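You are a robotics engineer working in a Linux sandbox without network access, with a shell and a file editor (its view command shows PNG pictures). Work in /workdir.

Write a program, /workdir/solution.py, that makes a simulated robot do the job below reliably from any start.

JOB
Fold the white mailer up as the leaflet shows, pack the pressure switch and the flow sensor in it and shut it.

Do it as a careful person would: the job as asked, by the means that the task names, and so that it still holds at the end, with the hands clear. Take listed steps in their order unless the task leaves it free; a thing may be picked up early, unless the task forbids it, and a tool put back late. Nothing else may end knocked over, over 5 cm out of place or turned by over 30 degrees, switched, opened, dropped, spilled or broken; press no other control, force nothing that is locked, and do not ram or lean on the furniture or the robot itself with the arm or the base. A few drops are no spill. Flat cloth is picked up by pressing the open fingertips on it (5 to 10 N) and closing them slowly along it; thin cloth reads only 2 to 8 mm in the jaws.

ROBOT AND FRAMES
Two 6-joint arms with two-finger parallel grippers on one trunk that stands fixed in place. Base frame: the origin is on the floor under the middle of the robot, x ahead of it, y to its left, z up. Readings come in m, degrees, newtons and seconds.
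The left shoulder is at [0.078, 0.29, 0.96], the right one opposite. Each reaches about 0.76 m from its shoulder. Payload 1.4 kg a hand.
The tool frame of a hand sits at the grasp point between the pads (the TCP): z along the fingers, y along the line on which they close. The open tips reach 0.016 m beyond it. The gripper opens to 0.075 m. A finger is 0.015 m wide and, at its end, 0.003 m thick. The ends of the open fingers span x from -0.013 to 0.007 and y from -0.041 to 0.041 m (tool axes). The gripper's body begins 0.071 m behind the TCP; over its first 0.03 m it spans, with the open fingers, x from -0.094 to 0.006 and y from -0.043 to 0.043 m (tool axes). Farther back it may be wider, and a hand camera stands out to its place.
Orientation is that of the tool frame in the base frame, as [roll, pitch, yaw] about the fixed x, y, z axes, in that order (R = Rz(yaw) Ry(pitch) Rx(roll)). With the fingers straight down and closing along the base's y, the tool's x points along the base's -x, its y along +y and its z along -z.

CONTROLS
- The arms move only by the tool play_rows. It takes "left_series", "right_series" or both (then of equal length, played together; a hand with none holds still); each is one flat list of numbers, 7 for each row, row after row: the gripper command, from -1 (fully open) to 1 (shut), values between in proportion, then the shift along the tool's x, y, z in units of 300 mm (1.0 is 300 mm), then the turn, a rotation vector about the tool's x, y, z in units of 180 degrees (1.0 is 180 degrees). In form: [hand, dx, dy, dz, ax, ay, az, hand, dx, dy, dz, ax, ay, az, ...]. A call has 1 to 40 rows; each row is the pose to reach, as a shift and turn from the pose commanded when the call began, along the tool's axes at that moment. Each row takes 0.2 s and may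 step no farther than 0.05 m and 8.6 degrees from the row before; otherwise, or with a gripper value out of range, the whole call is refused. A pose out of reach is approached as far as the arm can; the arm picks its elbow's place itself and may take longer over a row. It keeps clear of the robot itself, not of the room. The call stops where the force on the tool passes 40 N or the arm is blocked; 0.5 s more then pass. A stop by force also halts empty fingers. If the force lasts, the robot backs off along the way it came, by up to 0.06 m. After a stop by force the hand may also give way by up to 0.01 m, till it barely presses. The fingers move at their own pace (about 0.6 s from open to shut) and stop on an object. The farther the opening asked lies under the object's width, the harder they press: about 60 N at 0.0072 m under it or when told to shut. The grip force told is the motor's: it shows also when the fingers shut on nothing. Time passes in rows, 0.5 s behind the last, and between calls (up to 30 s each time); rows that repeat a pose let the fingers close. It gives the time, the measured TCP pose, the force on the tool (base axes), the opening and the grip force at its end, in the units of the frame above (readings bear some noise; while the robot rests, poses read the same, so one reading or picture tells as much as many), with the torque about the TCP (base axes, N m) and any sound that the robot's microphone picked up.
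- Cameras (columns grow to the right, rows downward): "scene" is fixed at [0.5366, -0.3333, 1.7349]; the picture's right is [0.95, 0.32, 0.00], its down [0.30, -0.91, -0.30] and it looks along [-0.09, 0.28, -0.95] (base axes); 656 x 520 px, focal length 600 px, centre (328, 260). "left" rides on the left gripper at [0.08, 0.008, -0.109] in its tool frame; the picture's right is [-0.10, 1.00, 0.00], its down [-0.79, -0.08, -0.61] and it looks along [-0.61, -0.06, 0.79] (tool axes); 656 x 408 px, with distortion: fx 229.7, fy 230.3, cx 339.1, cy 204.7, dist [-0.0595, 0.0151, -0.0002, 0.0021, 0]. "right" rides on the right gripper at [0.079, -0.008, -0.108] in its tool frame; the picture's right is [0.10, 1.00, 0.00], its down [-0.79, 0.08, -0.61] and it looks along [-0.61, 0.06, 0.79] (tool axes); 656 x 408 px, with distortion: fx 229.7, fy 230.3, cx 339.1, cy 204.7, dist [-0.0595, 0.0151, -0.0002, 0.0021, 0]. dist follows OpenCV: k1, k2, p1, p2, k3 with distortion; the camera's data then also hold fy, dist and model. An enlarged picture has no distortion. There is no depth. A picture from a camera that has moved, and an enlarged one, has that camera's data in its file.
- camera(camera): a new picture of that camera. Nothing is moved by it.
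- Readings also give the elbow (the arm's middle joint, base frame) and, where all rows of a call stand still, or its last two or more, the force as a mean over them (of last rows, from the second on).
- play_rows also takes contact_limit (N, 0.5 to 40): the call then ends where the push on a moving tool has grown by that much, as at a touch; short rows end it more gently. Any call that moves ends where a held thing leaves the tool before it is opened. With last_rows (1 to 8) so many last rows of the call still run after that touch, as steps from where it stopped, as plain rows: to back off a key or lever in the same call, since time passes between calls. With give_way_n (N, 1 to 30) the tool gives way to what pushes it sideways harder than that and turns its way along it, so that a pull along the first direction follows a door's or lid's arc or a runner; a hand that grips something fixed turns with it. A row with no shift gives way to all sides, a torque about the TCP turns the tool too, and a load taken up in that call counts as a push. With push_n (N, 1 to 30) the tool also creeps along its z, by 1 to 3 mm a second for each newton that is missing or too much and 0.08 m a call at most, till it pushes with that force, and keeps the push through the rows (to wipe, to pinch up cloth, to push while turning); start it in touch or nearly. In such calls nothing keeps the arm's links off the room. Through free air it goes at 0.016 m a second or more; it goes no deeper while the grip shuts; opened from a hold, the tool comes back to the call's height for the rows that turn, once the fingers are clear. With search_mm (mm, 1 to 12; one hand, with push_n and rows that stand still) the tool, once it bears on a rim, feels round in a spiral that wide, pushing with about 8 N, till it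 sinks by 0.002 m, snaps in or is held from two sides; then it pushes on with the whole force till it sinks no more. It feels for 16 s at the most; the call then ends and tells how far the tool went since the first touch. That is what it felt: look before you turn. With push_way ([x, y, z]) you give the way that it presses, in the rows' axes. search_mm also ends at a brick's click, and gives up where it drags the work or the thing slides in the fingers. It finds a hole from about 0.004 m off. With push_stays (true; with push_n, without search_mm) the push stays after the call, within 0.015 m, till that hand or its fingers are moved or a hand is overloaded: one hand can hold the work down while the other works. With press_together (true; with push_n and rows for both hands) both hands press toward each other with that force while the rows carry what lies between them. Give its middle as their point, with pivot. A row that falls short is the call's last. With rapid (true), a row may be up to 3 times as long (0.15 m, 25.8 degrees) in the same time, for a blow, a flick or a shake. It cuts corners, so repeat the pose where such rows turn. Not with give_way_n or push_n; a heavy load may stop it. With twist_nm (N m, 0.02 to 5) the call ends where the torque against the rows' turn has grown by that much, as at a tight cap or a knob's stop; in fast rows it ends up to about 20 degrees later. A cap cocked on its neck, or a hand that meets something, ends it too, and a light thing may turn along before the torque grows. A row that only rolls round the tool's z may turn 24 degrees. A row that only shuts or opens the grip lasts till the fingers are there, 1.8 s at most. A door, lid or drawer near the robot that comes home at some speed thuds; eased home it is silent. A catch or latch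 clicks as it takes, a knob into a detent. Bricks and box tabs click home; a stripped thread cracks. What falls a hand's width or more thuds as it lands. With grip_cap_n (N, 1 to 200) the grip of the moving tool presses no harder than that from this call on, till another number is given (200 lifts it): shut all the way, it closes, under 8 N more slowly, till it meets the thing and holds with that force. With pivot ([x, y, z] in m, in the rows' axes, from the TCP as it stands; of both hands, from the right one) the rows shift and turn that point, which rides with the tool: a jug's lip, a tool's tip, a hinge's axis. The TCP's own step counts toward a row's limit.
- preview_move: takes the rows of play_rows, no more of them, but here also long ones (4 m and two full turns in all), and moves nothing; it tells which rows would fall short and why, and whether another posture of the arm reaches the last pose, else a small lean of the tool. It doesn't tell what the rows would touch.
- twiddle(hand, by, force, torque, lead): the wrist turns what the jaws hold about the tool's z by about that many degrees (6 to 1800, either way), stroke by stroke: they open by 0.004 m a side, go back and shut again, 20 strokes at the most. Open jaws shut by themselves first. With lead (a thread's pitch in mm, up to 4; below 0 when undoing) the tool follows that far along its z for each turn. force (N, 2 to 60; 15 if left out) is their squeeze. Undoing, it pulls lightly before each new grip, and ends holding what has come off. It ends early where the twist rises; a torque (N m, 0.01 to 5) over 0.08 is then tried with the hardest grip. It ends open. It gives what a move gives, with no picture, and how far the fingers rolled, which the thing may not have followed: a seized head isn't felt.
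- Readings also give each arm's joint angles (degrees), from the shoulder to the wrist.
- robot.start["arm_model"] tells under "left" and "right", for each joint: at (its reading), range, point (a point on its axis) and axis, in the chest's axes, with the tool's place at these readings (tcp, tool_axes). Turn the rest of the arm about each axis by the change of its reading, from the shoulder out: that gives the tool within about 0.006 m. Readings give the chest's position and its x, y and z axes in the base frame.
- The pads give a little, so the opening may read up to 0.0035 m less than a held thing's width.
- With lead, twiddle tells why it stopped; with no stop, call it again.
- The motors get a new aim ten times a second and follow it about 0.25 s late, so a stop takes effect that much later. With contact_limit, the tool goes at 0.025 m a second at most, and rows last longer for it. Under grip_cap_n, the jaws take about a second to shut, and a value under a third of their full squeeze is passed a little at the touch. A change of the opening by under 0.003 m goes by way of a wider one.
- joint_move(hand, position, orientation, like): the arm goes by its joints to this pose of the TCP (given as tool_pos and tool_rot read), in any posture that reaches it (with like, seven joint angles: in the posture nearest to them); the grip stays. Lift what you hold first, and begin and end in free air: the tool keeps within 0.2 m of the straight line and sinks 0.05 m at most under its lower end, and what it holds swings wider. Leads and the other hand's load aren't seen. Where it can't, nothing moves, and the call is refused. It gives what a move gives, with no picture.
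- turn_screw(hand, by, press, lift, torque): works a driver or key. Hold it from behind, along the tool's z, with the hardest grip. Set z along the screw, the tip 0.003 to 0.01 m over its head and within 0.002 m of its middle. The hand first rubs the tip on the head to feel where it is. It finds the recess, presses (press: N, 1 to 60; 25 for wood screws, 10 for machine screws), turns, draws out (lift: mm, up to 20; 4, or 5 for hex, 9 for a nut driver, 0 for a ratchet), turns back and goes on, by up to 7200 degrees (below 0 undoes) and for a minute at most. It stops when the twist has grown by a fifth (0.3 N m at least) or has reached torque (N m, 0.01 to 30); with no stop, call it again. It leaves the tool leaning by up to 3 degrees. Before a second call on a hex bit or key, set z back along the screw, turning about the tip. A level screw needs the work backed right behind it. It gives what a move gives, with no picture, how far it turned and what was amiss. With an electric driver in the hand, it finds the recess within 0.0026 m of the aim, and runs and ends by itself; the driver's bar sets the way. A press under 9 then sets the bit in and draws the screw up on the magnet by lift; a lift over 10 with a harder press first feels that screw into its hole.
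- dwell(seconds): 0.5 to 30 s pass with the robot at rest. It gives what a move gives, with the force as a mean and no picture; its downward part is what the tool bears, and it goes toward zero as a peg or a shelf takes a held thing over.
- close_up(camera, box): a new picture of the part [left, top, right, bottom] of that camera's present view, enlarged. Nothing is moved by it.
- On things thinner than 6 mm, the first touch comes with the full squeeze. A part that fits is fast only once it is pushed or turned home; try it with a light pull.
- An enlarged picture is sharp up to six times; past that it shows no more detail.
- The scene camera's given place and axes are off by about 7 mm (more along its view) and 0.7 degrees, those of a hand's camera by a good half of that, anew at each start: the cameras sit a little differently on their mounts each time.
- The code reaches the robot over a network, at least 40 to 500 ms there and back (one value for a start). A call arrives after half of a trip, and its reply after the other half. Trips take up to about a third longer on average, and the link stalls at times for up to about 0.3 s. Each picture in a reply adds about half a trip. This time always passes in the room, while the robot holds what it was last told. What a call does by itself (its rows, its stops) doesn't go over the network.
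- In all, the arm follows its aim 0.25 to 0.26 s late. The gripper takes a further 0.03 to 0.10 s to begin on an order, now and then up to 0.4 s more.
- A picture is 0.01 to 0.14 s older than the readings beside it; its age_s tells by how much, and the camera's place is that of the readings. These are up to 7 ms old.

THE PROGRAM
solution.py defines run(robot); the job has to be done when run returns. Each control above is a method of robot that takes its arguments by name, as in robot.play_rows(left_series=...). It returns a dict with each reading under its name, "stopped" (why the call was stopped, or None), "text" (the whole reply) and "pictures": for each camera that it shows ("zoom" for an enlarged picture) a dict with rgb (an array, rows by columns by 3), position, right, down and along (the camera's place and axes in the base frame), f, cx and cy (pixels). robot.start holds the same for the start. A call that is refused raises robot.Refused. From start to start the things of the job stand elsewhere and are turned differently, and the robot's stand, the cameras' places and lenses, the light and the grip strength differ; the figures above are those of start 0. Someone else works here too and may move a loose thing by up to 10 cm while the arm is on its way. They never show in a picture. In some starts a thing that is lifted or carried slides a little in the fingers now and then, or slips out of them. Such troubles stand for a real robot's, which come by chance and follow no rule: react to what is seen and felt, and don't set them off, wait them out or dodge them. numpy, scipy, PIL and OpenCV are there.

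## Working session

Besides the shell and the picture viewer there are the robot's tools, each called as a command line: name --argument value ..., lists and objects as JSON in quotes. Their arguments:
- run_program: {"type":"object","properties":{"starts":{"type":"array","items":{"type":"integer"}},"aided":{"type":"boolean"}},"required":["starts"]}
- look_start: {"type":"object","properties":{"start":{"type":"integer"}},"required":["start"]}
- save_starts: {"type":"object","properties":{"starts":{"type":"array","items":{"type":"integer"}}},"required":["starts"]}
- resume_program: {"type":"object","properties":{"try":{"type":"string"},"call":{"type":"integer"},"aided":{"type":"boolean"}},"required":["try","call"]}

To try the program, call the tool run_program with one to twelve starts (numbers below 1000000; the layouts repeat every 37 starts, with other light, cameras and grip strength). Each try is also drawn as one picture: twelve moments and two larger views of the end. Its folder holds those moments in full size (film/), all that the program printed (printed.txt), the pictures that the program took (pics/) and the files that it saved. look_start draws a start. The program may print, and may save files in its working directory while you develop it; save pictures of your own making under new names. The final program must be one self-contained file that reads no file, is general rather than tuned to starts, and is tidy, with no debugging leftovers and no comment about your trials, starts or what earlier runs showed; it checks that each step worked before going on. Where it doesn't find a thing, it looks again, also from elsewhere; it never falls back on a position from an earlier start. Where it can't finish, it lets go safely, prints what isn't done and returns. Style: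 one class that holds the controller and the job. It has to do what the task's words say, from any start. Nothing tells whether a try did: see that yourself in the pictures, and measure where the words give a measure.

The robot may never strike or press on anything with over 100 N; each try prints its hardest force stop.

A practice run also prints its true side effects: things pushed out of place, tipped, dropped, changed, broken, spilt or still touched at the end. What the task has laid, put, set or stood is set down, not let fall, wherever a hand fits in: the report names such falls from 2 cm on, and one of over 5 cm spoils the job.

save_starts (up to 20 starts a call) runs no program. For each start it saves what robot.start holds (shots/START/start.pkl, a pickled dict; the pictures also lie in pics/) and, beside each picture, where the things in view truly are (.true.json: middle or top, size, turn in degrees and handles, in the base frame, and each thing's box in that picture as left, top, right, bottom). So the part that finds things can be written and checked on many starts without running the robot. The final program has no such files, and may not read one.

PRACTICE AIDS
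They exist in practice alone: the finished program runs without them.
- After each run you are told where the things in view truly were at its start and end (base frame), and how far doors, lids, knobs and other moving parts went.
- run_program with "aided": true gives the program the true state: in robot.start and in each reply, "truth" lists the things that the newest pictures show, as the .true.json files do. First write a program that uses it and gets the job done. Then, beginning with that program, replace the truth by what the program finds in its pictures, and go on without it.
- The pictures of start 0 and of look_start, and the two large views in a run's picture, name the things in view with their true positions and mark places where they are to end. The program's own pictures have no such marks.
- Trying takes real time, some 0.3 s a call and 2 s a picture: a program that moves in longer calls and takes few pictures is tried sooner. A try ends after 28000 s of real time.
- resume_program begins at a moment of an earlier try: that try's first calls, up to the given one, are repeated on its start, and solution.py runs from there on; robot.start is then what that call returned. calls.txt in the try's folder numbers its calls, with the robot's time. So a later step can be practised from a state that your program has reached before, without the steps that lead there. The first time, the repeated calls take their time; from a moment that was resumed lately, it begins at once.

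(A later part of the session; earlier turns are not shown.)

View /workdir/v/a.png

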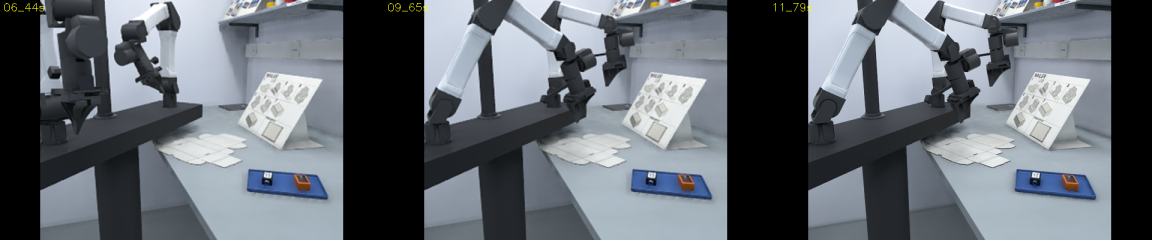

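```bash
cd /workdir; ls; ls src dev; wc src/*; ls runs | tail -15
```

```text
ana.py
build.py
cal1.py
cal2.py
cal3.py
cal4.py
cal5.py
chk.py
clr.py
dev
dry.py
exp
fmap.py
g1.py
geo0.py
lay.py
mk.py
mont.py
o.sh
ovl.py
pics
reach.py
rect.py
runs
shots
show.sh
solution.py
src
st1.py
start0
t1.py
t2.py
t3.py
t4.py
t5.py
v
x.py
dev:
dry.py
layouts.py
sub.py
tools.py
wrap.py

src:
a_geo.py
b_vis.py
c_find.py
d_acts.py
e_plan.py
f_class.py
g_job.py
  325  2016 14624 src/a_geo.py
  184  1474 11011 src/b_vis.py
  140  1032  7972 src/c_find.py
  366  2691 18153 src/d_acts.py
   50   298  2348 src/e_plan.py
  384  2218 21229 src/f_class.py
  258  1241 12494 src/g_job.py
 1707 10970 87831 total
081_start3
082_start3
083_start3
084_start3
085_start3
086_start3
087_start3
088_start3
089_start3
090_start14
090_start21
090_start36
091_start14
091_start21
091_start36
```

```bash
cd /workdir; cat src/d_acts.py
```

```text
# ---------------------------------------------------------------- what the hands do, in the mailer's frame
# An act is a list of beats. A beat is one hand's move, or a tuple of moves that both hands make together,
# or a dict of the angles that creases have come to, or the share of its way that the mailer is taken by the moves that follow.

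Move = namedtuple("Move", "side hand opening force moment", defaults=(0, 0 * Z, 0 * Z))


def moves_of(beat):
    return [beat] if isinstance(beat, Move) else list(beat)


def placed(frame, move):
    return Move(move.side, frame @ move.hand, move.opening, frame[:3, :3] @ move.force, frame[:3, :3] @ move.moment)


def led(move, motion=np.eye(4), press=0):
    """A hold carried along with a motion, pressing down with so many newtons."""
    return Move(move.side, motion @ move.hand, move.opening, -press * Z)


def backed(move, distance, opening):
    return Move(move.side, move.hand @ pose(-distance * Z), opening)


def braced(hold, pusher, press):
    """A hold that sets itself against most of the other hand's level push."""
    force = -0.7 * pusher.force * (1, 1, 0)
    return hold._replace(force=force - press * Z, moment=np.cross((pusher.hand - hold.hand)[:3, 3], force))


def taking(hold, distance, opening):
    return [backed(hold, distance, opening), backed(hold, 0, opening), backed(hold, 0, 0)]


def leaving(hold, distance, opening):
    return taking(hold, distance, opening)[::-1]


def in_panel(name, shape, spot, along, camera_side, ahead=0):
    """A hand that lies in a panel's plane, so that its jaws close on the card."""
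    return folded(name, shape) @ aim((*spot, CARD / 2 + ahead), (*along, 0), (*camera_side, 0))


def off_panel(name, shape, spot, behind):
    """A point behind a panel, on the side that ends up outside."""
    return carry(folded(name, shape), (*spot, CARD / 2 - behind))


def refold(name, shape, **angles):
    """The motion of a panel when some creases change to these angles."""
    return folded(name, {**shape, **angles}) @ inv(folded(name, shape))


def viewpoint(side, target, heading, lean, distance, roll=0):
    """A shut hand whose camera looks at a point, past the fingers."""
    ray = leaning(heading, lean)
    eye = aim(target - distance * ray, ray, leaning(heading, lean - 90)) @ turn(Z, roll) @ turn(Y, 17)
    return Move(side, eye @ pose((-80, 0, 125)))


def outward(side, point):
    """The heading from a shoulder to a point."""
    return atan(point[1] + side * SHOULDER_Y, point[0] - SHOULDER_X)


SPOTS = np.array([(-115, 0), (115, 0), (0, -20), (0, 165), (-170, 0), (170, 0), (-55, 130), (55, 130)])


def sliding(start, goal, spots):
    """Two fingertips press on the flat blank and drag it from one place to another."""
    def fingers(share, height, press=0, drag=0):
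        here, onward = frames_at(start + np.outer((share, share + 0.01), goal - start))
        moves = []
        for side, spot in zip(HANDS, spots):
            tip, next_tip = (carry(frame, (*spot, CARD + height)) for frame in (here, onward))
            heading, reach = outward(side, tip), norm(tip[:2] - (SHOULDER_X, -side * SHOULDER_Y))
            hand = aim(tip, leaning(heading, np.interp(reach, (180, 300, 420, 620), (-14, 0, 6, 42))), leaning(heading, -90))
            moves.append(placed(inv(here), Move(side, hand, 0, drag * unit(next_tip - tip) - press * Z)))
        return [float(share), tuple(moves)]

    drag = [beat for share in (*np.linspace(0, 1, 9), 1) for beat in fingers(share, 0, 13, 7)]
    return fingers(0, 45) + fingers(0, 4) + fingers(0, 0) + fingers(0, 0, 13) + drag + fingers(1, 0, 13) + fingers(1, 1) + fingers(1, 80)


def prying(tilt, opening, press, height=CARD, shut=False):
    """The left hand stands with one finger on the floor; the other one is at the front wall's edge."""
    inner = pose((-35, -44 + 0.4 * (opening - 63), height)) @ turn(X, -tilt) @ aim(0 * Z, -Z, -X)
    return Move(LEFT, inner @ pose(-(opening / 2 + 2) * Y), 0 if shut else opening, -press * Z)


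PRY_DOWN = [prying(-3, 72, 0, 50), prying(-3, 72, 0, 8), prying(-3, 72, 13), prying(-3, 63, 13), prying(-3, 63, 18)]
PRY_UP = [prying(-3, 63, 22, shut=True)] + [prying(tilt, 63, 22, shut=True) for tilt in (1, 5, 10, 15, 19)]
PRY_OFF = [prying(19, 75, 8), prying(19, 75, 0), prying(19, 75, 0, 60)]


def front_pusher(angle, radius=44, behind=5, force=0, lean=55):
    tip = off_panel("front", {"front": angle}, (30, -51.5 - radius), behind)
    return Move(RIGHT, aim(tip, leaning(105, lean), -X), 0, force * np.array([0, sin(angle), cos(angle)]))


UNDER_FRONT = [front_pusher(30, 95), front_pusher(0, 75, -4), front_pusher(0, 44, -4), front_pusher(22, 42)]


def overfolding(angle):
    """Pushes the front wall from that angle as far over as it goes, so that it springs back nearly upright."""
    return ([front_pusher(a, force=3 * (a > 80)) for a in np.arange(163, angle - 10, -15)[::-1]]
            + [front_pusher(a) for a in (140, 120, 100, 80, 60)] + [front_pusher(60, 80, 15), {"front": 74}])


def pinning(spot, heading):
    """The left hand comes down and presses on the card."""
    def finger(height, press=0):
        return Move(LEFT, aim((*spot, CARD) - height * leaning(heading, 22), leaning(heading, 30), -X), 0, -press * Z)

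    return [finger(70), finger(25), finger(4), finger(0), finger(0, 3), finger(0, 12)]


def floor_raised(angle):
    return turn(X, -angle, PANELS["back"].hinge)


def floor_lifter(angle):
    move = front_pusher(14, np.interp(angle, (15, 55), (42, 30)), 4)
    return move._replace(hand=pose(carry(floor_raised(angle), move.hand[:3, 3]), move.hand[:3, :3]))


PIN_BACK, PIN_FLOOR = pinning((0, 92), -50), pinning((10, 20), 0)
RAISE_FLOOR = [beat for angle in (5, 15, 25, 40, 55, 70, 82, 92, 92, 75, 60, 45, 30, 18, 8)
               for beat in ({"back": angle, "tip": -angle}, floor_lifter(angle))] + [{"back": 38, "tip": 0, "front": 30}]
LAY_FLOOR = [led(PIN_FLOOR[-1], pose(carry(floor_raised(angle), (0, 20, 7)) - (0, 20, CARD))) for angle in (90, 65, 45, 30, 15, 0)] + PIN_FLOOR[-3:]
FIRST_FOLDS = ([{}] + PRY_DOWN + UNDER_FRONT[:2] + PRY_UP + UNDER_FRONT[2:] + PRY_OFF + PIN_BACK + RAISE_FLOOR + LAY_FLOOR
               + overfolding(30))


def front_hold(side, shape):
    return Move(side, in_panel("front", shape, (side * 45, -81.5), (0, 1), (-1, 0)))


def slant_front_hold(side, shape):
    return Move(side, in_panel("front", shape, (side * 42, -80), (-side * sin(28), cos(28)), (side, 0)))


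def lid_hold(side, shape):
    return Move(side, in_panel("lid", shape, (side * 56, 160), (-side * cos(35), -sin(35)), (0, -1)))


def ear_hold(side, shape):
    return Move(side, in_panel(("back ear", side), shape, (side * 99, 84), (-side * cos(40), -sin(40)), (0, -1)))


def wall_hold(side, _):
    return Move(side, aim((side * 80, 6, 30), leaning(90, 50), -Y))


def raising_back(angle):
    """Folds the back wall far over by its left ear, taking the mailer along to where the arm can do so."""
    def hold(back, press):
        return led(ear_hold(LEFT, {"back": back}), press=press)

    act = []
    for share in np.linspace(0, 1, 7)[1:]:
        back = angle + share * (100 - angle)
        act += [share, {"back": back}, hold(back, 2)]
    return act + [hold(back, 3) for back in (115, 130, 144, 144, 125, 105, 78)] + [{"back": 70}]


def carrying(hold):
    return [beat for share in np.linspace(0, 1, 7)[1:] for beat in (share, {}, led(hold))]


def steadying(side, back):
    """The hand on the lid stands the back wall at an angle and presses down along it."""
    return lid_hold(side, {"back": back})._replace(force=-8 * np.array([0, cos(back), sin(back)]) - 0.05 * (back - 70) * Y)


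def folding_ears(side, shape):
    """A finger pushes first the back ear and then the front ear far round."""
    def finger(end, angle, radius=None, behind=6, up=0):
        name = ("back ear" if end > 0 else "front ear", side)
        if end > 0:
            tilt, swing, height, usual = np.interp(angle, (0, 60), (24, 10)), -angle / 10, 24, 27 + angle / 10
        else:
            tilt, swing, height, usual = np.interp(angle, (0, 140), (25, -10)), 0, 18, 35 + max(0, angle - 60) / 14
        tip = off_panel(name, {**shape, name: angle}, (side * (80 + (radius or usual)), end * (51.5 + height)), behind) + up * Z
        return Move(side, pose(tip) @ turn(X, tilt) @ turn(Z, side * swing) @ aim(0 * Z, leaning(90 + 90 * side, 48), side * X))

    def swing_in(end):
        return [finger(end, a) for a in (0, 20, 40, 60, 80, 100, 120, 135, 150, 150)] + [finger(end, a, 40, 9) for a in (120, 90, 60)]

    above = finger(-1, 60, 60, 8, 45)
    return ([finger(1, 0, 75, 20, 30), finger(1, 0, 65, 20), finger(1, 0, 30, 20)] + swing_in(1)
            + [finger(-1, 35, 70, 0, 15), finger(-1, 0, 66, 16, 5), finger(-1, 0, 35, 14)] + swing_in(-1)
            + [above, {("back ear", side): 68, ("front ear", side): 68}])


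def ear_jaws(side, u, v, height, opening=0):
    """Jaws that reach over the front wall and straddle both ears of a side, the outer finger at u."""
    return Move(side, aim((side * (u - opening / 2), v, height), leaning(90, np.interp(height, (12, 28), (43, 56))), -Y), opening)


def pinching_ears(side):
    """The other hand stands the back wall upright for the pinch, and then bends the lid out of the side panels' way."""
    jaws = [ear_jaws(side, *numbers) for numbers in ((106, -20, 100, 40), (106, 0, 62, 40), (106, 8, 34, 40), (80, 8, 30, 30),
                                                     (79, 6, 24, 10), (80, 4, 12, 8), (79, 4, 12), (79, 4, 12))]
    return (jaws[:4] + [steadying(-side, 96)] + jaws[4:] + [led(jaws[-1], press=3)]
            + [lid_hold(-side, {"back": 92, "lid": lid}) for lid in (0, -12, -24, -24, -10)]
            + [{"back": 92, "lid": -9, ("front ear", side): 92, ("back ear", side): 92, ("back ear", -side): 88}])


def wall_jaws(side, u, height, lean, opening=0, force=(0, 0)):
    """The inner finger's tip at a place in the side wall's section; the hand leans outward."""
    middle = (side * (u + opening / 2 * cos(lean)), -3, height - opening / 2 * sin(lean))
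    return Move(side, pose(middle) @ turn(Y, side * lean) @ aim(0 * Z, leaning(90, 30), -Y), opening, np.array([side * force[0], 0, force[1]]))


def under_side(side, hold):
    """The holding hand rolls the mailer so that the other one gets under the side panel."""
    rolled = led(hold, turn(Y, -9 * side, (-83 * side, 0, 0)))
    return [wall_jaws(side, 215, 60, 55), led(hold), (rolled, wall_jaws(side, 215, 30, 55)), wall_jaws(side, 212, 12, 55),
            wall_jaws(side, 178, 12, 55), wall_jaws(side, 178, 30, 55), led(hold), hold]


def raising_side(side, angles=(25, 35, 45, 55, 65, 75, 82, 88)):
    radii = np.interp(angles, (20, 60), (97, 90))
    return [wall_jaws(side, 83.3 + r * cos(a), 1.5 + r * sin(a), 55, 0, (-sin(a), cos(a))) for a, r in zip(angles, radii)]


def creasing_side(side, hold):
    """Raises a side panel and lets it spring back halfway, where it keeps the ears in."""
    return (under_side(side, hold) + raising_side(side) + raising_side(side, (100, 112, 112, 90, 70, 50))
            + [wall_jaws(side, 190, 100, 55), {("outer", side): 52, ("top", side): 5, ("inner", side): 5}])


def standing_side(side):
    """Stands a side panel upright that has been creased before."""
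    return [wall_jaws(side, 200, 90, 55), wall_jaws(side, 180, 48, 55)] + raising_side(side)[1:]


def rolling(side):
    """One finger rolls the inner wall over the ears while the other one stays outside the outer wall."""
    act = []
    for angle in range(15, 151, 15):
        u, height = 80 - 33 * sin(angle) + 4.85 * cos(angle), 56.6 + 33 * cos(angle) + 4.85 * sin(angle)
        lean = np.interp(angle, (0, 45, 90, 135, 170), (55, 50, 30, 10, 0))
        opening = max(0, (np.interp(angle, (0, 30, 120, 170), (85, 89, 88, 85.5)) - u) / cos(lean))
        act.append(wall_jaws(side, u, height, lean, opening, (-2.5 * max(cos(angle), 0), -2.5 * sin(angle))))
    return act


def clamping(side):
    """The jaws close on the double wall while they rise, so that the tab gets over the floor."""
    return [wall_jaws(side, *numbers) for numbers in ((66, 29, 2, 20), (71, 33, 4, 10), (80, 37, 6), (80, 37, 6), (80, 34, 0))]


def squaring_front(side, angle):
    """The jaws turn the front wall from that angle till its ears stand on the floor."""
    return [led(slant_front_hold(side, {"front": a}), press=8) for a in (*np.linspace(angle, 95, 6), 95)] + [{"front": 92, ("front ear", side): 88}]


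def easing_walls(ear_pinch):
    """Front and back wall lean a little inward when their ears stand on the floor; both hands set them upright."""
    pinch = led(ear_pinch, refold("back", {"back": 92.7}, back=88))
    front = led(slant_front_hold(-pinch.side, {"front": 88}), press=8)
    return [(pinch, front)] * 3 + [{"front": 88, "back": 88}]


def locking(side, press):
    """The jaws press down on the double wall; once they slip, they drag its tab into the slot."""
    return [wall_jaws(side, 80, 33, 0, 0, (0, -press))] * 2


def off_side(side):
    return [wall_jaws(side, 65, 30, 0, 30)] * 2 + [led(wall_jaws(side, 65, 90, 0, 30), pose(-30 * Y))]


Grasp = namedtuple("Grasp", "hand lean opening awkward")


def all_grasps():
    """The hand's poses on an item, in the item's frame, from the handiest to the most awkward."""
    leans = (*range(-10, 41, 7), 43, 47, 50)
    end, skew, lean, cant, short = np.array(list(itertools.product((0, 180), range(-35, 36, 5), leans, range(-15, 16, 5), (0, 6, 12, 18))), float).T
    hands = turn(Z, skew) @ turn(X, cant) @ turn(Y, -lean) @ aim(0 * Z, -Z, -X)
    tips = hands[:, :3, 2] * (10, 10, 0) + np.outer(-short, X) + np.outer(6 + np.abs(cant) / 4, Z)
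    awkward = (skew / 12) ** 2 + (cant / 8) ** 2 + ((lean - 32) / 20) ** 2 + short / 5
    return Grasp(*(column[np.argsort(awkward)] for column in (turn(Z, end) @ pose(tips) @ hands, lean, 57 + np.abs(skew) / 2, awkward)))


GRASPS = all_grasps()


def picking(hand, opening):
    """The right hand comes down on an item, takes it and lifts it; backward, this sets it down."""
    over = Move(RIGHT, pose(25 * Z) @ hand, opening)
    return [led(backed(over, 40, opening), pose(10 * Z)), over, Move(RIGHT, hand, opening)] + [Move(RIGHT, hand)] * 6 + [Move(RIGHT, pose(45 * Z) @ hand)]


def stowing(u, lean=32, width=32):
    """The right hand sets an item down in the mailer, lengthwise from front to back."""
    def jaws(height, opening=0, press=0):
        return Move(RIGHT, aim((u, 10, height), leaning(90, np.clip(lean, 30, 42)), -Y), opening, -press * Z)

    return [led(jaws(90), pose(-15 * Y)), jaws(70), jaws(18), jaws(9), jaws(9, 0, 2)] + [jaws(9, width + 10)] * 3 + [led(jaws(95, width + 10), pose(-5 * Y))]


def wing_jaws(side, shape, u, ahead, opening=0, v=None):
    """The pushing finger's tip at u, so far ahead of the lid; the other finger is behind it."""
    spot = (side * u, v or 143 + (u - 52) * 0.3)
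    return Move(side, in_panel("lid", shape, spot, (-side * cos(32), -sin(32)), (0, -1), ahead - opening / 2), opening)


def folding_wing(side, shape):
    """A finger sweeps the wing round, and the jaws end up pressing it flat on the lid."""
    sweep_round = [wing_jaws(side, shape, 72 + 30 * cos(a) + 2 * sin(a), 30 * sin(a) - 4 * cos(a) + 6 * (0 < a < 95),
                             min(0.9 * a, 30 * sin(a) + 32), np.interp(a, (90, 160), (157, 145)))
                   ._replace(force=2 * np.array([-side * sin(a), -cos(a), 0]) * (0 < a < 130)) for a in range(0, 161, 20)]
    return ([wing_jaws(side, shape, 150, -20), wing_jaws(side, shape, 101, -15)] + sweep_round
            + [wing_jaws(side, shape, 50, 7, 24)] + [wing_jaws(side, shape, 52, 1.5)] * 3)


def off_wing(side, shape):
    return [wing_jaws(side, shape, *numbers) for numbers in ((52, 1.5), (55, 9, 18), (62, 14, 26), (80, 14, 26, 160), (125, 10, 26, 185))]


def astride(front_finger, lean, opening, force):
    """The right hand with one finger ahead of the other, the front one at a point."""
    hand = pose(front_finger) @ turn(X, lean) @ aim(opening / 2 * Y, leaning(180, 20), X)
    return Move(RIGHT, hand, opening, np.array(force, float))


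def tuck_jaws(shape, lean, gap, force=(0, 0, 0), behind=0):
    """One finger on the outside of the tuck, the other one that gap behind the lid."""
    front = off_panel("tuck", shape, (5, 242), CARD / 2 + behind)
    normal = folded("lid", shape)[:3, 2]
    span = (off_panel("lid", shape, (0, 150), CARD / 2) - front) @ normal / (turn(X, lean)[:3, 1] @ normal)
    return astride(front, lean, min(72, max(0, span) + gap), force)


def folding_tuck(hold, shape):
    def jaws(a):
        force = np.interp(a, (0, 25, 75, 120), (1, 7, 7, 2)) * np.array([0, -cos(0.85 * a + 42), -sin(0.85 * a + 42)])
        return tuck_jaws({**shape, "tuck": a}, 20, np.interp(a, (0, 80), (20, 0)), force)

    start = tuck_jaws({**shape, "tuck": 0}, 20, 20, behind=8)
    return [backed(start, 40, start.opening), start] + [(jaws(a), braced(hold, jaws(a), 3)) for a in range(0, 106, 15)]


def lowering_lid(hold, shape):
    """Both hands swing the lid down till the tuck's edge is inside the front wall."""
    jaws = {lid: tuck_jaws({**shape, "lid": lid, "tuck": 113}, 20 + 0.6 * (lid - 43), 3, (0, 3, -2)) for lid in (43, 50, 57, 63, 68)}
    return [(move, braced(led(hold, refold("lid", shape, lid=lid)), move, 2)) for lid, move in jaws.items()]


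def shutting(hold, shape):
    """The right hand's back finger takes the lid over from the left hand and presses it home."""
    def finger(lid, press, lean=5, opening=55):
        tip = off_panel("lid", {**shape, "lid": lid}, (5, 174.6), CARD / 2)
        return astride(tip - opening * turn(X, lean)[:3, 1], lean, opening, -press * Z)

    def drawn(distance, rise):
        return led(backed(hold, distance, 18), pose(-rise * folded("lid", shape)[:3, 2]))

    return [(finger(69, 4, 30, 44), led(hold)), finger(69, 4, 15, 50), finger(69, 4), drawn(0, 5), drawn(10, 6), drawn(50, 10), drawn(70, 20),
            finger(78, 5), finger(85, 6), finger(90, 8), finger(92, 14), finger(92, 14), finger(88, 0), finger(50, 0)]
```

```bash
cd /workdir; cat src/f_class.py
```

```text
# ---------------------------------------------------------------- the controller and the job

Shot = namedtuple("Shot", "camera joints mount view flat pixel")


class Snag(Exception):
    """A step did not go as it should."""


def require(condition, trouble):
    if not condition:
        raise Snag(trouble)


def true_camera(camera, joints, mount, faults):
    if camera == SCENE:
        return mount @ nudge(faults)
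    return true_hand(camera, joints, faults) @ mount @ nudge(faults[6:12])


class MailerPacker:
    """Drives both arms and does the job."""

    def __init__(self, robot):
        self.robot, self.reading = robot, robot.start
        self.faults = {camera: np.zeros(len(spread)) for camera, spread in FAULT_SPREAD.items()}
        self.orders, self.moves, self.holders = {}, {}, set()
        for side in HANDS:
            self.rest_as_read(side, JAWS)
        self.shape, self.things, self.bench = {"x": 380, "y": 0, "yaw": 0}, {}, None
        self.clicks = 0
        self.chance = np.random.default_rng(0)

    # ------------------------------------------------------------ moving

    @property
    def place(self):
        return np.array([self.shape[key] for key in PLACE[:3]], float)

    @property
    def frame(self):
        return lying(*self.place)

    def read_hand(self, side):
        rotation = Rotation.from_euler("xyz", self.reading[HANDS[side] + "_tool_rot"], degrees=True).as_matrix()
        return pose(1e3 * np.array(self.reading[HANDS[side] + "_tool_pos"]) - BENCH * Z, rotation) @ pose(TIP * Z)

    def hand(self, side):
        return true_hand(side, solve(side, self.read_hand(side)), self.faults[side])

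    def opening(self, side):
        return 1e3 * self.reading[HANDS[side] + "_opening"]

    def balls(self, side):
        return hull(side, solve(side, self.hand(side)), self.opening(side))

    def hold(self, side):
        """A hand's last move, in the mailer's frame."""
        return placed(inv(self.frame), self.moves[side])

    def rest_as_read(self, side, opening):
        self.orders[side], self.moves[side] = self.read_hand(side), Move(side, self.hand(side), opening)

    def play(self, rows, grip):
        """Plays rows of {side: (pose as the motors read it, opening)}."""
        for _ in range(len(rows) // 40 + 4):
            batch, series = rows[:40], {}
            for side in rows[0]:
                steps = inv(self.orders[side] @ pose(-TIP * Z)) @ np.array([row[side][0] for row in batch]) @ pose(-TIP * Z)
                jaws = np.clip([1 - 2 * row[side][1] / JAWS for row in batch], -1, 1)
                numbers = np.column_stack([jaws, steps[:, :3, 3] / 300, Rotation.from_matrix(steps[:, :3, :3]).as_rotvec() / np.pi])
                series[HANDS[side] + "_series"] = numbers.ravel().tolist()
            try:
                self.reading = self.robot.play_rows(**series, grip_cap_n=grip)
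            except self.robot.Refused as refusal:
                raise Snag(f"a move was refused ({refusal})") from refusal
            self.clicks += "click" in str(self.reading.get("heard"))
            stopped = self.reading["stopped"]
            if stopped:
                done = max(int((re.findall(r"row (\d+)", stopped) or [1])[0]) - 1, 0)
                self.orders = {side: self.read_hand(side) for side in HANDS}
                require("left the tool" in stopped, stopped)
                rows = self.in_short_rows(rows[min(done, len(rows) - 1):])
                continue
            self.orders.update({side: order for side, (order, _) in batch[-1].items()})
            short = np.array(re.findall(r"short by ([\d.]+) m and ([\d.]+) deg", self.reading["text"]), float).reshape(-1, 2)
            require((short < (0.012, 8)).all(), "an arm could not follow")
            rows = rows[40:]
            if not rows:
                return
        raise Snag("a move was stopped again and again")

    def in_short_rows(self, rows):
        short, last = [], dict(self.orders)
        for row in rows:
            ends = {side: (last[side] @ pose(-TIP * Z), order @ pose(-TIP * Z)) for side, (order, _) in row.items()}
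            count = int(max(max(np.divide(apart(*pair), (47, 8.4))) for pair in ends.values())) + 1
            parts = {side: between(*pair, np.arange(1, count + 1) / count) @ pose(TIP * Z) for side, pair in ends.items()}
            short += [{side: (parts[side][k], row[side][1]) for side in row} for k in range(count)]
            last.update({side: order for side, (order, _) in row.items()})
        return short

    def go(self, beats, pace=14, grip=200):
        """Makes moves given in the world frame, by at most pace mm a row."""
        moves, rows = dict(self.moves), []
        sides = {move.side for beat in beats for move in moves_of(beat)}
        for beat in beats:
            before, moves = moves, {**moves, **{move.side: move for move in moves_of(beat)}}
            pairs = [(before[side], moves[side]) for side in sides]
            count = int(max(max(*np.divide(apart(a.hand, b.hand), (pace, 8.2)), norm(a.force - b.force) / 4.1) for a, b in pairs)) + 1
            shares, orders = np.arange(1, count + 1) / count, {}
            for a, b in pairs:
                joints = true_joints(a.side, between(a.hand, b.hand, shares), self.faults[a.side])
                require((joints > JOINT_RANGE[:, 0] - (3, 3, -12, 3, 3, 3)).all() and (joints < JOINT_RANGE[:, 1] + 3).all(), "a place is out of reach")
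                pushes = np.outer(1 - shares, np.r_[a.force, a.moment]) + np.outer(shares, np.r_[b.force, b.moment])
                orders[a.side] = chain(a.side, joints + strain(a.side, joints, pushes))[0]
            rows += [{side: (orders[side][k], moves[side].opening) for side in sides} for k in range(count)]
        try:
            self.play(self.in_short_rows(rows), grip)
        except Snag:
            self.moves = {side: Move(side, self.hand(side), self.opening(side) * (self.opening(side) > 10)) for side in HANDS}
            raise
        self.moves = moves

    def perform(self, act, goal=None, **manner):
        """Does an act on the mailer, which may take it to another place, and notes what becomes of it."""
        start, shape, beats = self.place, dict(self.shape), []
        for beat in act:
            if isinstance(beat, dict):
                shape.update(beat)
            elif isinstance(beat, float):
                shape.update(zip(PLACE, start + beat * (goal - start)))
            else:
                beats.append([placed(lying(*(shape[key] for key in PLACE[:3])), move) for move in moves_of(beat)])
        self.go(beats, **manner)
        self.shape = shape

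    def travel(self, move):
        """Takes a hand through free air to a move given in the world frame, round all that is in the way."""
        side, faults = move.side, self.faults[move.side]
        start, goal = (true_joints(side, m.hand, faults) for m in (self.moves[side], move))
        card, other = cKDTree(card_points(self.shape)), self.balls(-side)

        def room(joints):
            balls = hull(side, solve(side, true_hand(side, joints, faults)), move.opening)
            near = np.minimum(card.query(balls, distance_upper_bound=70)[0], balls[..., 2]) - BALL_RADII
            return np.min([near.min(1), self.things_room(balls, BALL_RADII), arms_room(balls, other), 22 + 4 * joint_room(joints).min(1)], 0)

        spread = self.chance.normal(size=(300, 6)) * self.chance.uniform(0.2, 1.5, (300, 1)) * (18, 14, 18, 22, 22, 10)
        detours = start + self.chance.random((300, 1)) * (goal - start) + spread - (0, 8, 0, 0, 0, 0)
        corners, lack = route(start, goal, room, 22, np.array([1.5, 1.5, 2, 3, 4, 8]), detours)
        require(lack < 16, f"the {HANDS[side]} arm has no free way")
        hands = true_hand(side, np.vstack([line(a, b, 0.25) for a, b in zip(corners, corners[1:])]), faults)
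        effort = np.cumsum(np.max(np.divide(apart(hands[:-1], hands[1:]), [[38], [7.3]]), 0))
        rows = np.searchsorted(effort, np.linspace(0, effort[-1], int(effort[-1]) + 2)[1:-1])
        self.go([Move(side, hand, move.opening) for hand in hands[rows]] + [move], pace=45)

    def begin(self, act, **manner):
        """Travels to an act's first move and does the rest of it."""
        self.travel(placed(self.frame, act[0]))
        if act[1:]:
            self.perform(act[1:], **manner)

    def gather(self, moves):
        """Takes both free hands to their moves, given in the mailer's frame."""
        def room(move):
            return arms_room(hull(move.side, solve(move.side, move.hand), move.opening), self.balls(-move.side))

        first, second = sorted((placed(self.frame, move) for move in moves), key=room, reverse=True)
        if room(first) < 20:
            self.park(second.side)
        self.travel(first)
        self.travel(second)

    def park(self, side):
        self.travel(Move(side, true_hand(side, PARKED, self.faults[side])))

    # ------------------------------------------------------------ finding room

    def bench_room(self, points):
        """How far points lie inside the part of the bench that things were seen to lie on."""
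        return -(points[..., :2] @ self.bench[:, :2].T + self.bench[:, 2]).max(-1)

    def things_room(self, points, radii=0):
        return np.min([(block_room(block, points) - radii).min(-1) for block in [TRUNK, *self.things.values()]], 0)

    def mailer_room(self, frames, shape):
        points = on_panels(panel_frames({**shape, "x": 0, "y": 0, "yaw": 0}), RIM_PANEL, RIM)
        points = points[np.unique(np.round(points / 20), axis=0, return_index=True)[1]]
        return np.minimum(self.things_room(carry(frames, points)), self.bench_room(carry(frames, PANELS["floor"].outline)).min(-1) + 25)

    def leeway(self, act, goals):
        """For each goal of the mailer: an act's least leeway in joint ranges and clearances (1 is enough), and how cramped it is in all."""
        least, cramp, alive = np.full(len(goals), 9.0), np.zeros(len(goals)), np.arange(len(goals))

        def note(leeway):
            least[alive] = np.minimum(least[alive], leeway)
            cramp[alive] += np.exp(-2 * np.maximum(leeway, -30))

        def scenes():
            frames, done = frames_at(goals), {}
            for beat in act:
                if isinstance(beat, float):
                    frames, done = frames_at(self.place + beat * (goals - self.place)), {}
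                elif isinstance(beat, dict):
                    yield frames, beat
                elif any(m.side not in done or max(np.divide(apart(m.hand, done[m.side].hand), (15, 6))) > 1 for m in moves_of(beat)):
                    done.update({move.side: move for move in moves_of(beat)})
                    yield frames, moves_of(beat)

        for frames, beat in scenes():
            for move in [] if isinstance(beat, dict) else beat:
                note(joint_room(solve(move.side, frames[alive] @ move.hand) - self.faults[move.side][:6]).min(1) / 6)
                alive = alive[least[alive] >= min(-1.5, least[alive].max() - 1)]
        shape, arms = self.shape, {}
        for frames, beat in scenes():
            if isinstance(beat, dict):
                shape = {**shape, **beat}
                note(self.mailer_room(frames[alive], shape) / 12)
                alive = alive[least[alive] >= min(-1.5, least[alive].max() - 1)]
        alive = alive[np.argsort(cramp[alive])[:2000]]
        alive = alive[::len(alive) // 700 + 1]
        for frames, beat in scenes():
            for move in [] if isinstance(beat, dict) else beat:
                arms[move.side] = hull(move.side, solve(move.side, frames[alive] @ move.hand), move.opening)
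                note((self.things_room(arms[move.side], BALL_RADII) - 4) / 10)
            if len(arms) == 2 and not isinstance(beat, dict):
                note((arms_room(arms[LEFT], arms[RIGHT]) - 4) / 10)
        return goals[alive], least[alive], cramp[alive]

    def hand_leeway(self, hands, opening, item):
        """The right hand's leeway (1 is enough) at each of these poses on an item."""
        least = joint_room(true_joints(RIGHT, hands, self.faults[RIGHT])).min(1) / 6
        alive = np.flatnonzero(least > 0)
        balls = hull(RIGHT, solve(RIGHT, hands[alive]), opening)
        rooms = [block_room(block, balls) for name, block in self.things.items() if name not in (item, TRAY)]
        rooms += [block_room(TRUNK, balls), cKDTree(card_points(self.shape)).query(balls, distance_upper_bound=70)[0]]
        below = np.minimum(balls[..., 2], block_room(self.things[TRAY], balls)) - BALL_RADII
        least[alive] = np.min([least[alive], (np.min(rooms, 0) - BALL_RADII).min(1) / 10, below[:, FINGERS:].min(1) / 8], 0)
        return least

    def fits_here(self, act):
        return self.leeway(act, self.place[None])[1][0]

    def station(self, act):
        """The best place for the mailer in an act, and the act's leeway there."""
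        goals, least, cramp = self.leeway(act, STATIONS)
        best = np.argmin(cramp + norm((goals - self.place) * (1, 1, 2), axis=1) / 1500)
        return goals[best], least[best]

    # ------------------------------------------------------------ looking

    def shot(self, camera, around=None):
        """A picture from a camera; given points, it is enlarged around them."""
        if around is None:
            picture = self.robot.camera(camera=CAMERAS[camera])["pictures"][CAMERAS[camera]]
        else:
            scene = self.robot.start["pictures"]["scene"]
            whole = make_view(scene, camera_pose(scene) @ nudge(self.faults[SCENE]), None) if camera == SCENE else self.shot(camera).view
            at, size = pixels(whole, around), np.array(whole.tone.shape[::-1])
            half = size / 2 * np.clip(1.1 * (np.ptp(at, axis=0) / size).max() + 0.05, 0.2, 0.9)
            middle = np.clip((at.min(0) + at.max(0)) / 2, half, size - half)
            picture = self.robot.close_up(camera=CAMERAS[camera], box=np.r_[middle - half, middle + half].astype(int).tolist())["pictures"]["zoom"]
        joints, mount = None, camera_pose(picture)
        if camera != SCENE:
            joints, mount = solve(camera, self.read_hand(camera)), inv(self.read_hand(camera)) @ mount
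        eye = true_camera(camera, joints, mount, self.faults[camera])
        balls = np.vstack([np.column_stack([self.balls(side), BALL_RADII]) for side in HANDS])
        return Shot(camera, joints, mount, make_view(picture, eye, balls[norm(balls[:, :3] - eye[:3, 3], axis=1) > 50]), None, None)

    def look(self, *sides, doubt=5, unsure=()):
        """Looks where the mailer is and how its creases stand, with these hands' cameras and the scene's.

        The creases named in unsure are sought over their whole range.
        """
        views = [self.shot(side).view for side in sides] + [self.shot(SCENE, card_points(self.shape)).view]
        return self.make_out(views, doubt, unsure)

    def make_out(self, views, doubt, unsure):
        def spread(shape, doubt):
            return {"x": doubt, "y": doubt, "yaw": doubt / 2, "z": 1, **play_of(shape)}

        def gauged(sight):
            shape = dict(sight.shape)
            for name in unsure:
                shape[name] = max(range(0, 135, 5), key=lambda angle: (matches(sight.views, {**shape, name: angle}, 3)[0] - 0.5).sum())
            return fit(sight.views, shape, spread(shape, 3))

        sight = gauged(fit(views, self.shape, spread(self.shape, doubt)))
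        for view in views[:-1] + [None] if sight.agreement < 0.68 else []:
            found = find_mailer(view or self.shot(SCENE).view, self.shape, play_of(self.shape), 150).shape
            sight = max(sight, gauged(fit(views, found, spread(found, 4))), key=lambda s: s.count * s.agreement)
        require(sight.agreement > 0.55, "the mailer could not be made out")
        before = self.place
        self.shape = {**sight.shape, "z": 0, "yaw": before[2] + wrap(sight.shape["yaw"] - before[2])}
        return norm((self.place - before) * (1, 1, 1.5))

    def calibration_views(self, side):
        """Views of the blank from postures as unlike each other as may be."""
        moves = []
        for heading, lean, distance, roll, x, y in self.chance.uniform((-45, 0, 270, -65, -25, 15), (45, 60, 360, 65, 25, 65), (600, 6)):
            target = carry(self.frame, (x, y, 0))
            moves.append(viewpoint(side, target, outward(side, target) + heading, lean, distance, roll))
        joints = solve(side, np.array([move.hand for move in moves]))
        balls = hull(side, joints)
        room = np.minimum(self.things_room(balls, BALL_RADII), arms_room(balls, self.balls(-side)))
        good = np.flatnonzero((joint_room(joints).min(1) > 4) & (room > 45))
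        require(len(good) > 8, "there is no room to look at the blank")
        chosen = [good[norm(joints[good] - joints[good].mean(0), axis=1).argmin()]]
        while len(chosen) < 8:
            chosen.append(good[norm((joints[good, None] - joints[chosen]) * (1, 1, 1, 1, 1, 0.6), axis=2).min(1).argmax()])
        return [moves[k] for k in chosen[:1] + sorted(chosen[1:], key=lambda k: joints[k, 5])]

    def calibrate(self, shots):
        """Finds the faults of arms and cameras, and the blank's place, that make all shots of the flat blank agree."""
        spread = np.concatenate(list(FAULT_SPREAD.values()))

        def unpack(numbers):
            return dict(zip(FAULT_SPREAD, np.split(numbers[3:] * spread, (15, 30))))

        def misses(numbers):
            faults, blank = unpack(numbers), lying(*numbers[:3])
            eyes = [true_camera(s.camera, s.joints, s.mount, faults[s.camera]) for s in shots]
            return [pixels(s.view._replace(pose=eye), carry(blank, s.flat)) - s.pixel for s, eye in zip(shots, eyes)]

        first = np.r_[self.place, np.concatenate(list(self.faults.values())) / spread]
        best = least_squares(lambda numbers: np.r_[0.7 * np.vstack(misses(numbers)).ravel(), numbers[3:]], first, loss="soft_l1", f_scale=2).x
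        self.faults, self.shape = unpack(best), dict(zip(PLACE, best[:3]))
        return np.array([miss.std() + norm(miss.mean(0)) for miss in misses(best)])

    def blank_in(self, shot, reach):
        """A shot with the blank's edges marked in it, as a list of one; or an empty list."""
        lean = 0.7 if shot.camera == SCENE else 3.5
        sight = find_mailer(shot.view, self.shape, {"z": 12, "tip": lean, "roll": lean}, reach)
        sight = fit([shot.view], sight.shape, {"x": 4, "y": 4, "yaw": 2, "z": 6, "tip": lean / 2, "roll": lean / 2})
        edges = visible_edges(shot.view, sight.shape)
        seen = np.flatnonzero(matches([shot.view], sight.shape)[0] > 0.5)[::12]
        return [shot._replace(flat=edges.flat[seen], pixel=edges.pixel[seen])] if sight.agreement > 0.7 and sight.count > 120 else []

    def survey(self):
        """Finds the blank and what stands around it, and measures the arms and cameras against the blank."""
        for side in HANDS:
            self.park(side)
        shots = self.blank_in(self.shot(SCENE), 360)
        for side in [] if shots else HANDS:
            self.travel(viewpoint(side, np.array([400., 0, 0]), 40 * side, 30, 480))
            shots += self.blank_in(self.shot(side), 360)
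            self.park(side)
        require(shots, "the mailer was not found")
        self.shape = fit_blank(shots[0])
        self.find_surroundings()
        shots = self.blank_in(self.shot(SCENE, card_points(self.shape)), 60) or shots
        for side in HANDS:
            for move in self.calibration_views(side):
                with contextlib.suppress(Snag):
                    self.travel(move)
                shots += self.blank_in(self.shot(side), 100)
                misses = self.calibrate(shots)
            self.park(side)
            require(sum(shot.camera == side for shot in shots) >= 5, f"the {HANDS[side]} camera did not make the blank out")
        require(self.look() < 4 and np.median(misses) < 2, "the pictures of the blank do not agree")
        self.find_surroundings()

    def find_surroundings(self):
        self.things.pop(TRAY, None)
        found = {}
        for camera in (SCENE, RIGHT, LEFT):
            if camera != SCENE:
                self.travel(viewpoint(camera, np.array([560., 60, 0]), 30 * camera, 45, 560))
            view = self.shot(camera).view
            found = {LEAFLET: found.get(LEAFLET) or find_leaflet(view, self.place[:2]),
                     TRAY: found.get(TRAY) or find_block(view, TRAY, self.place, 700, 0)}
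            self.things.update({name: block for name, block in found.items() if block})
            if camera != SCENE:
                self.park(camera)
            if all(found.values()):
                break
        require(all(found.values()), "the tray or the leaflet was not found")
        tray, leaflet = (carry(found[name].frame, CORNERS * found[name].size) for name in (TRAY, LEAFLET))
        self.bench = ConvexHull(np.vstack([card_points(self.shape), tray, leaflet])[:, :2]).equations
        view = self.shot(SCENE, tray).view
        self.things.update({item: block for item in ITEMS for block in [find_block(view, item, tray.mean(0), 150)] if block})
```

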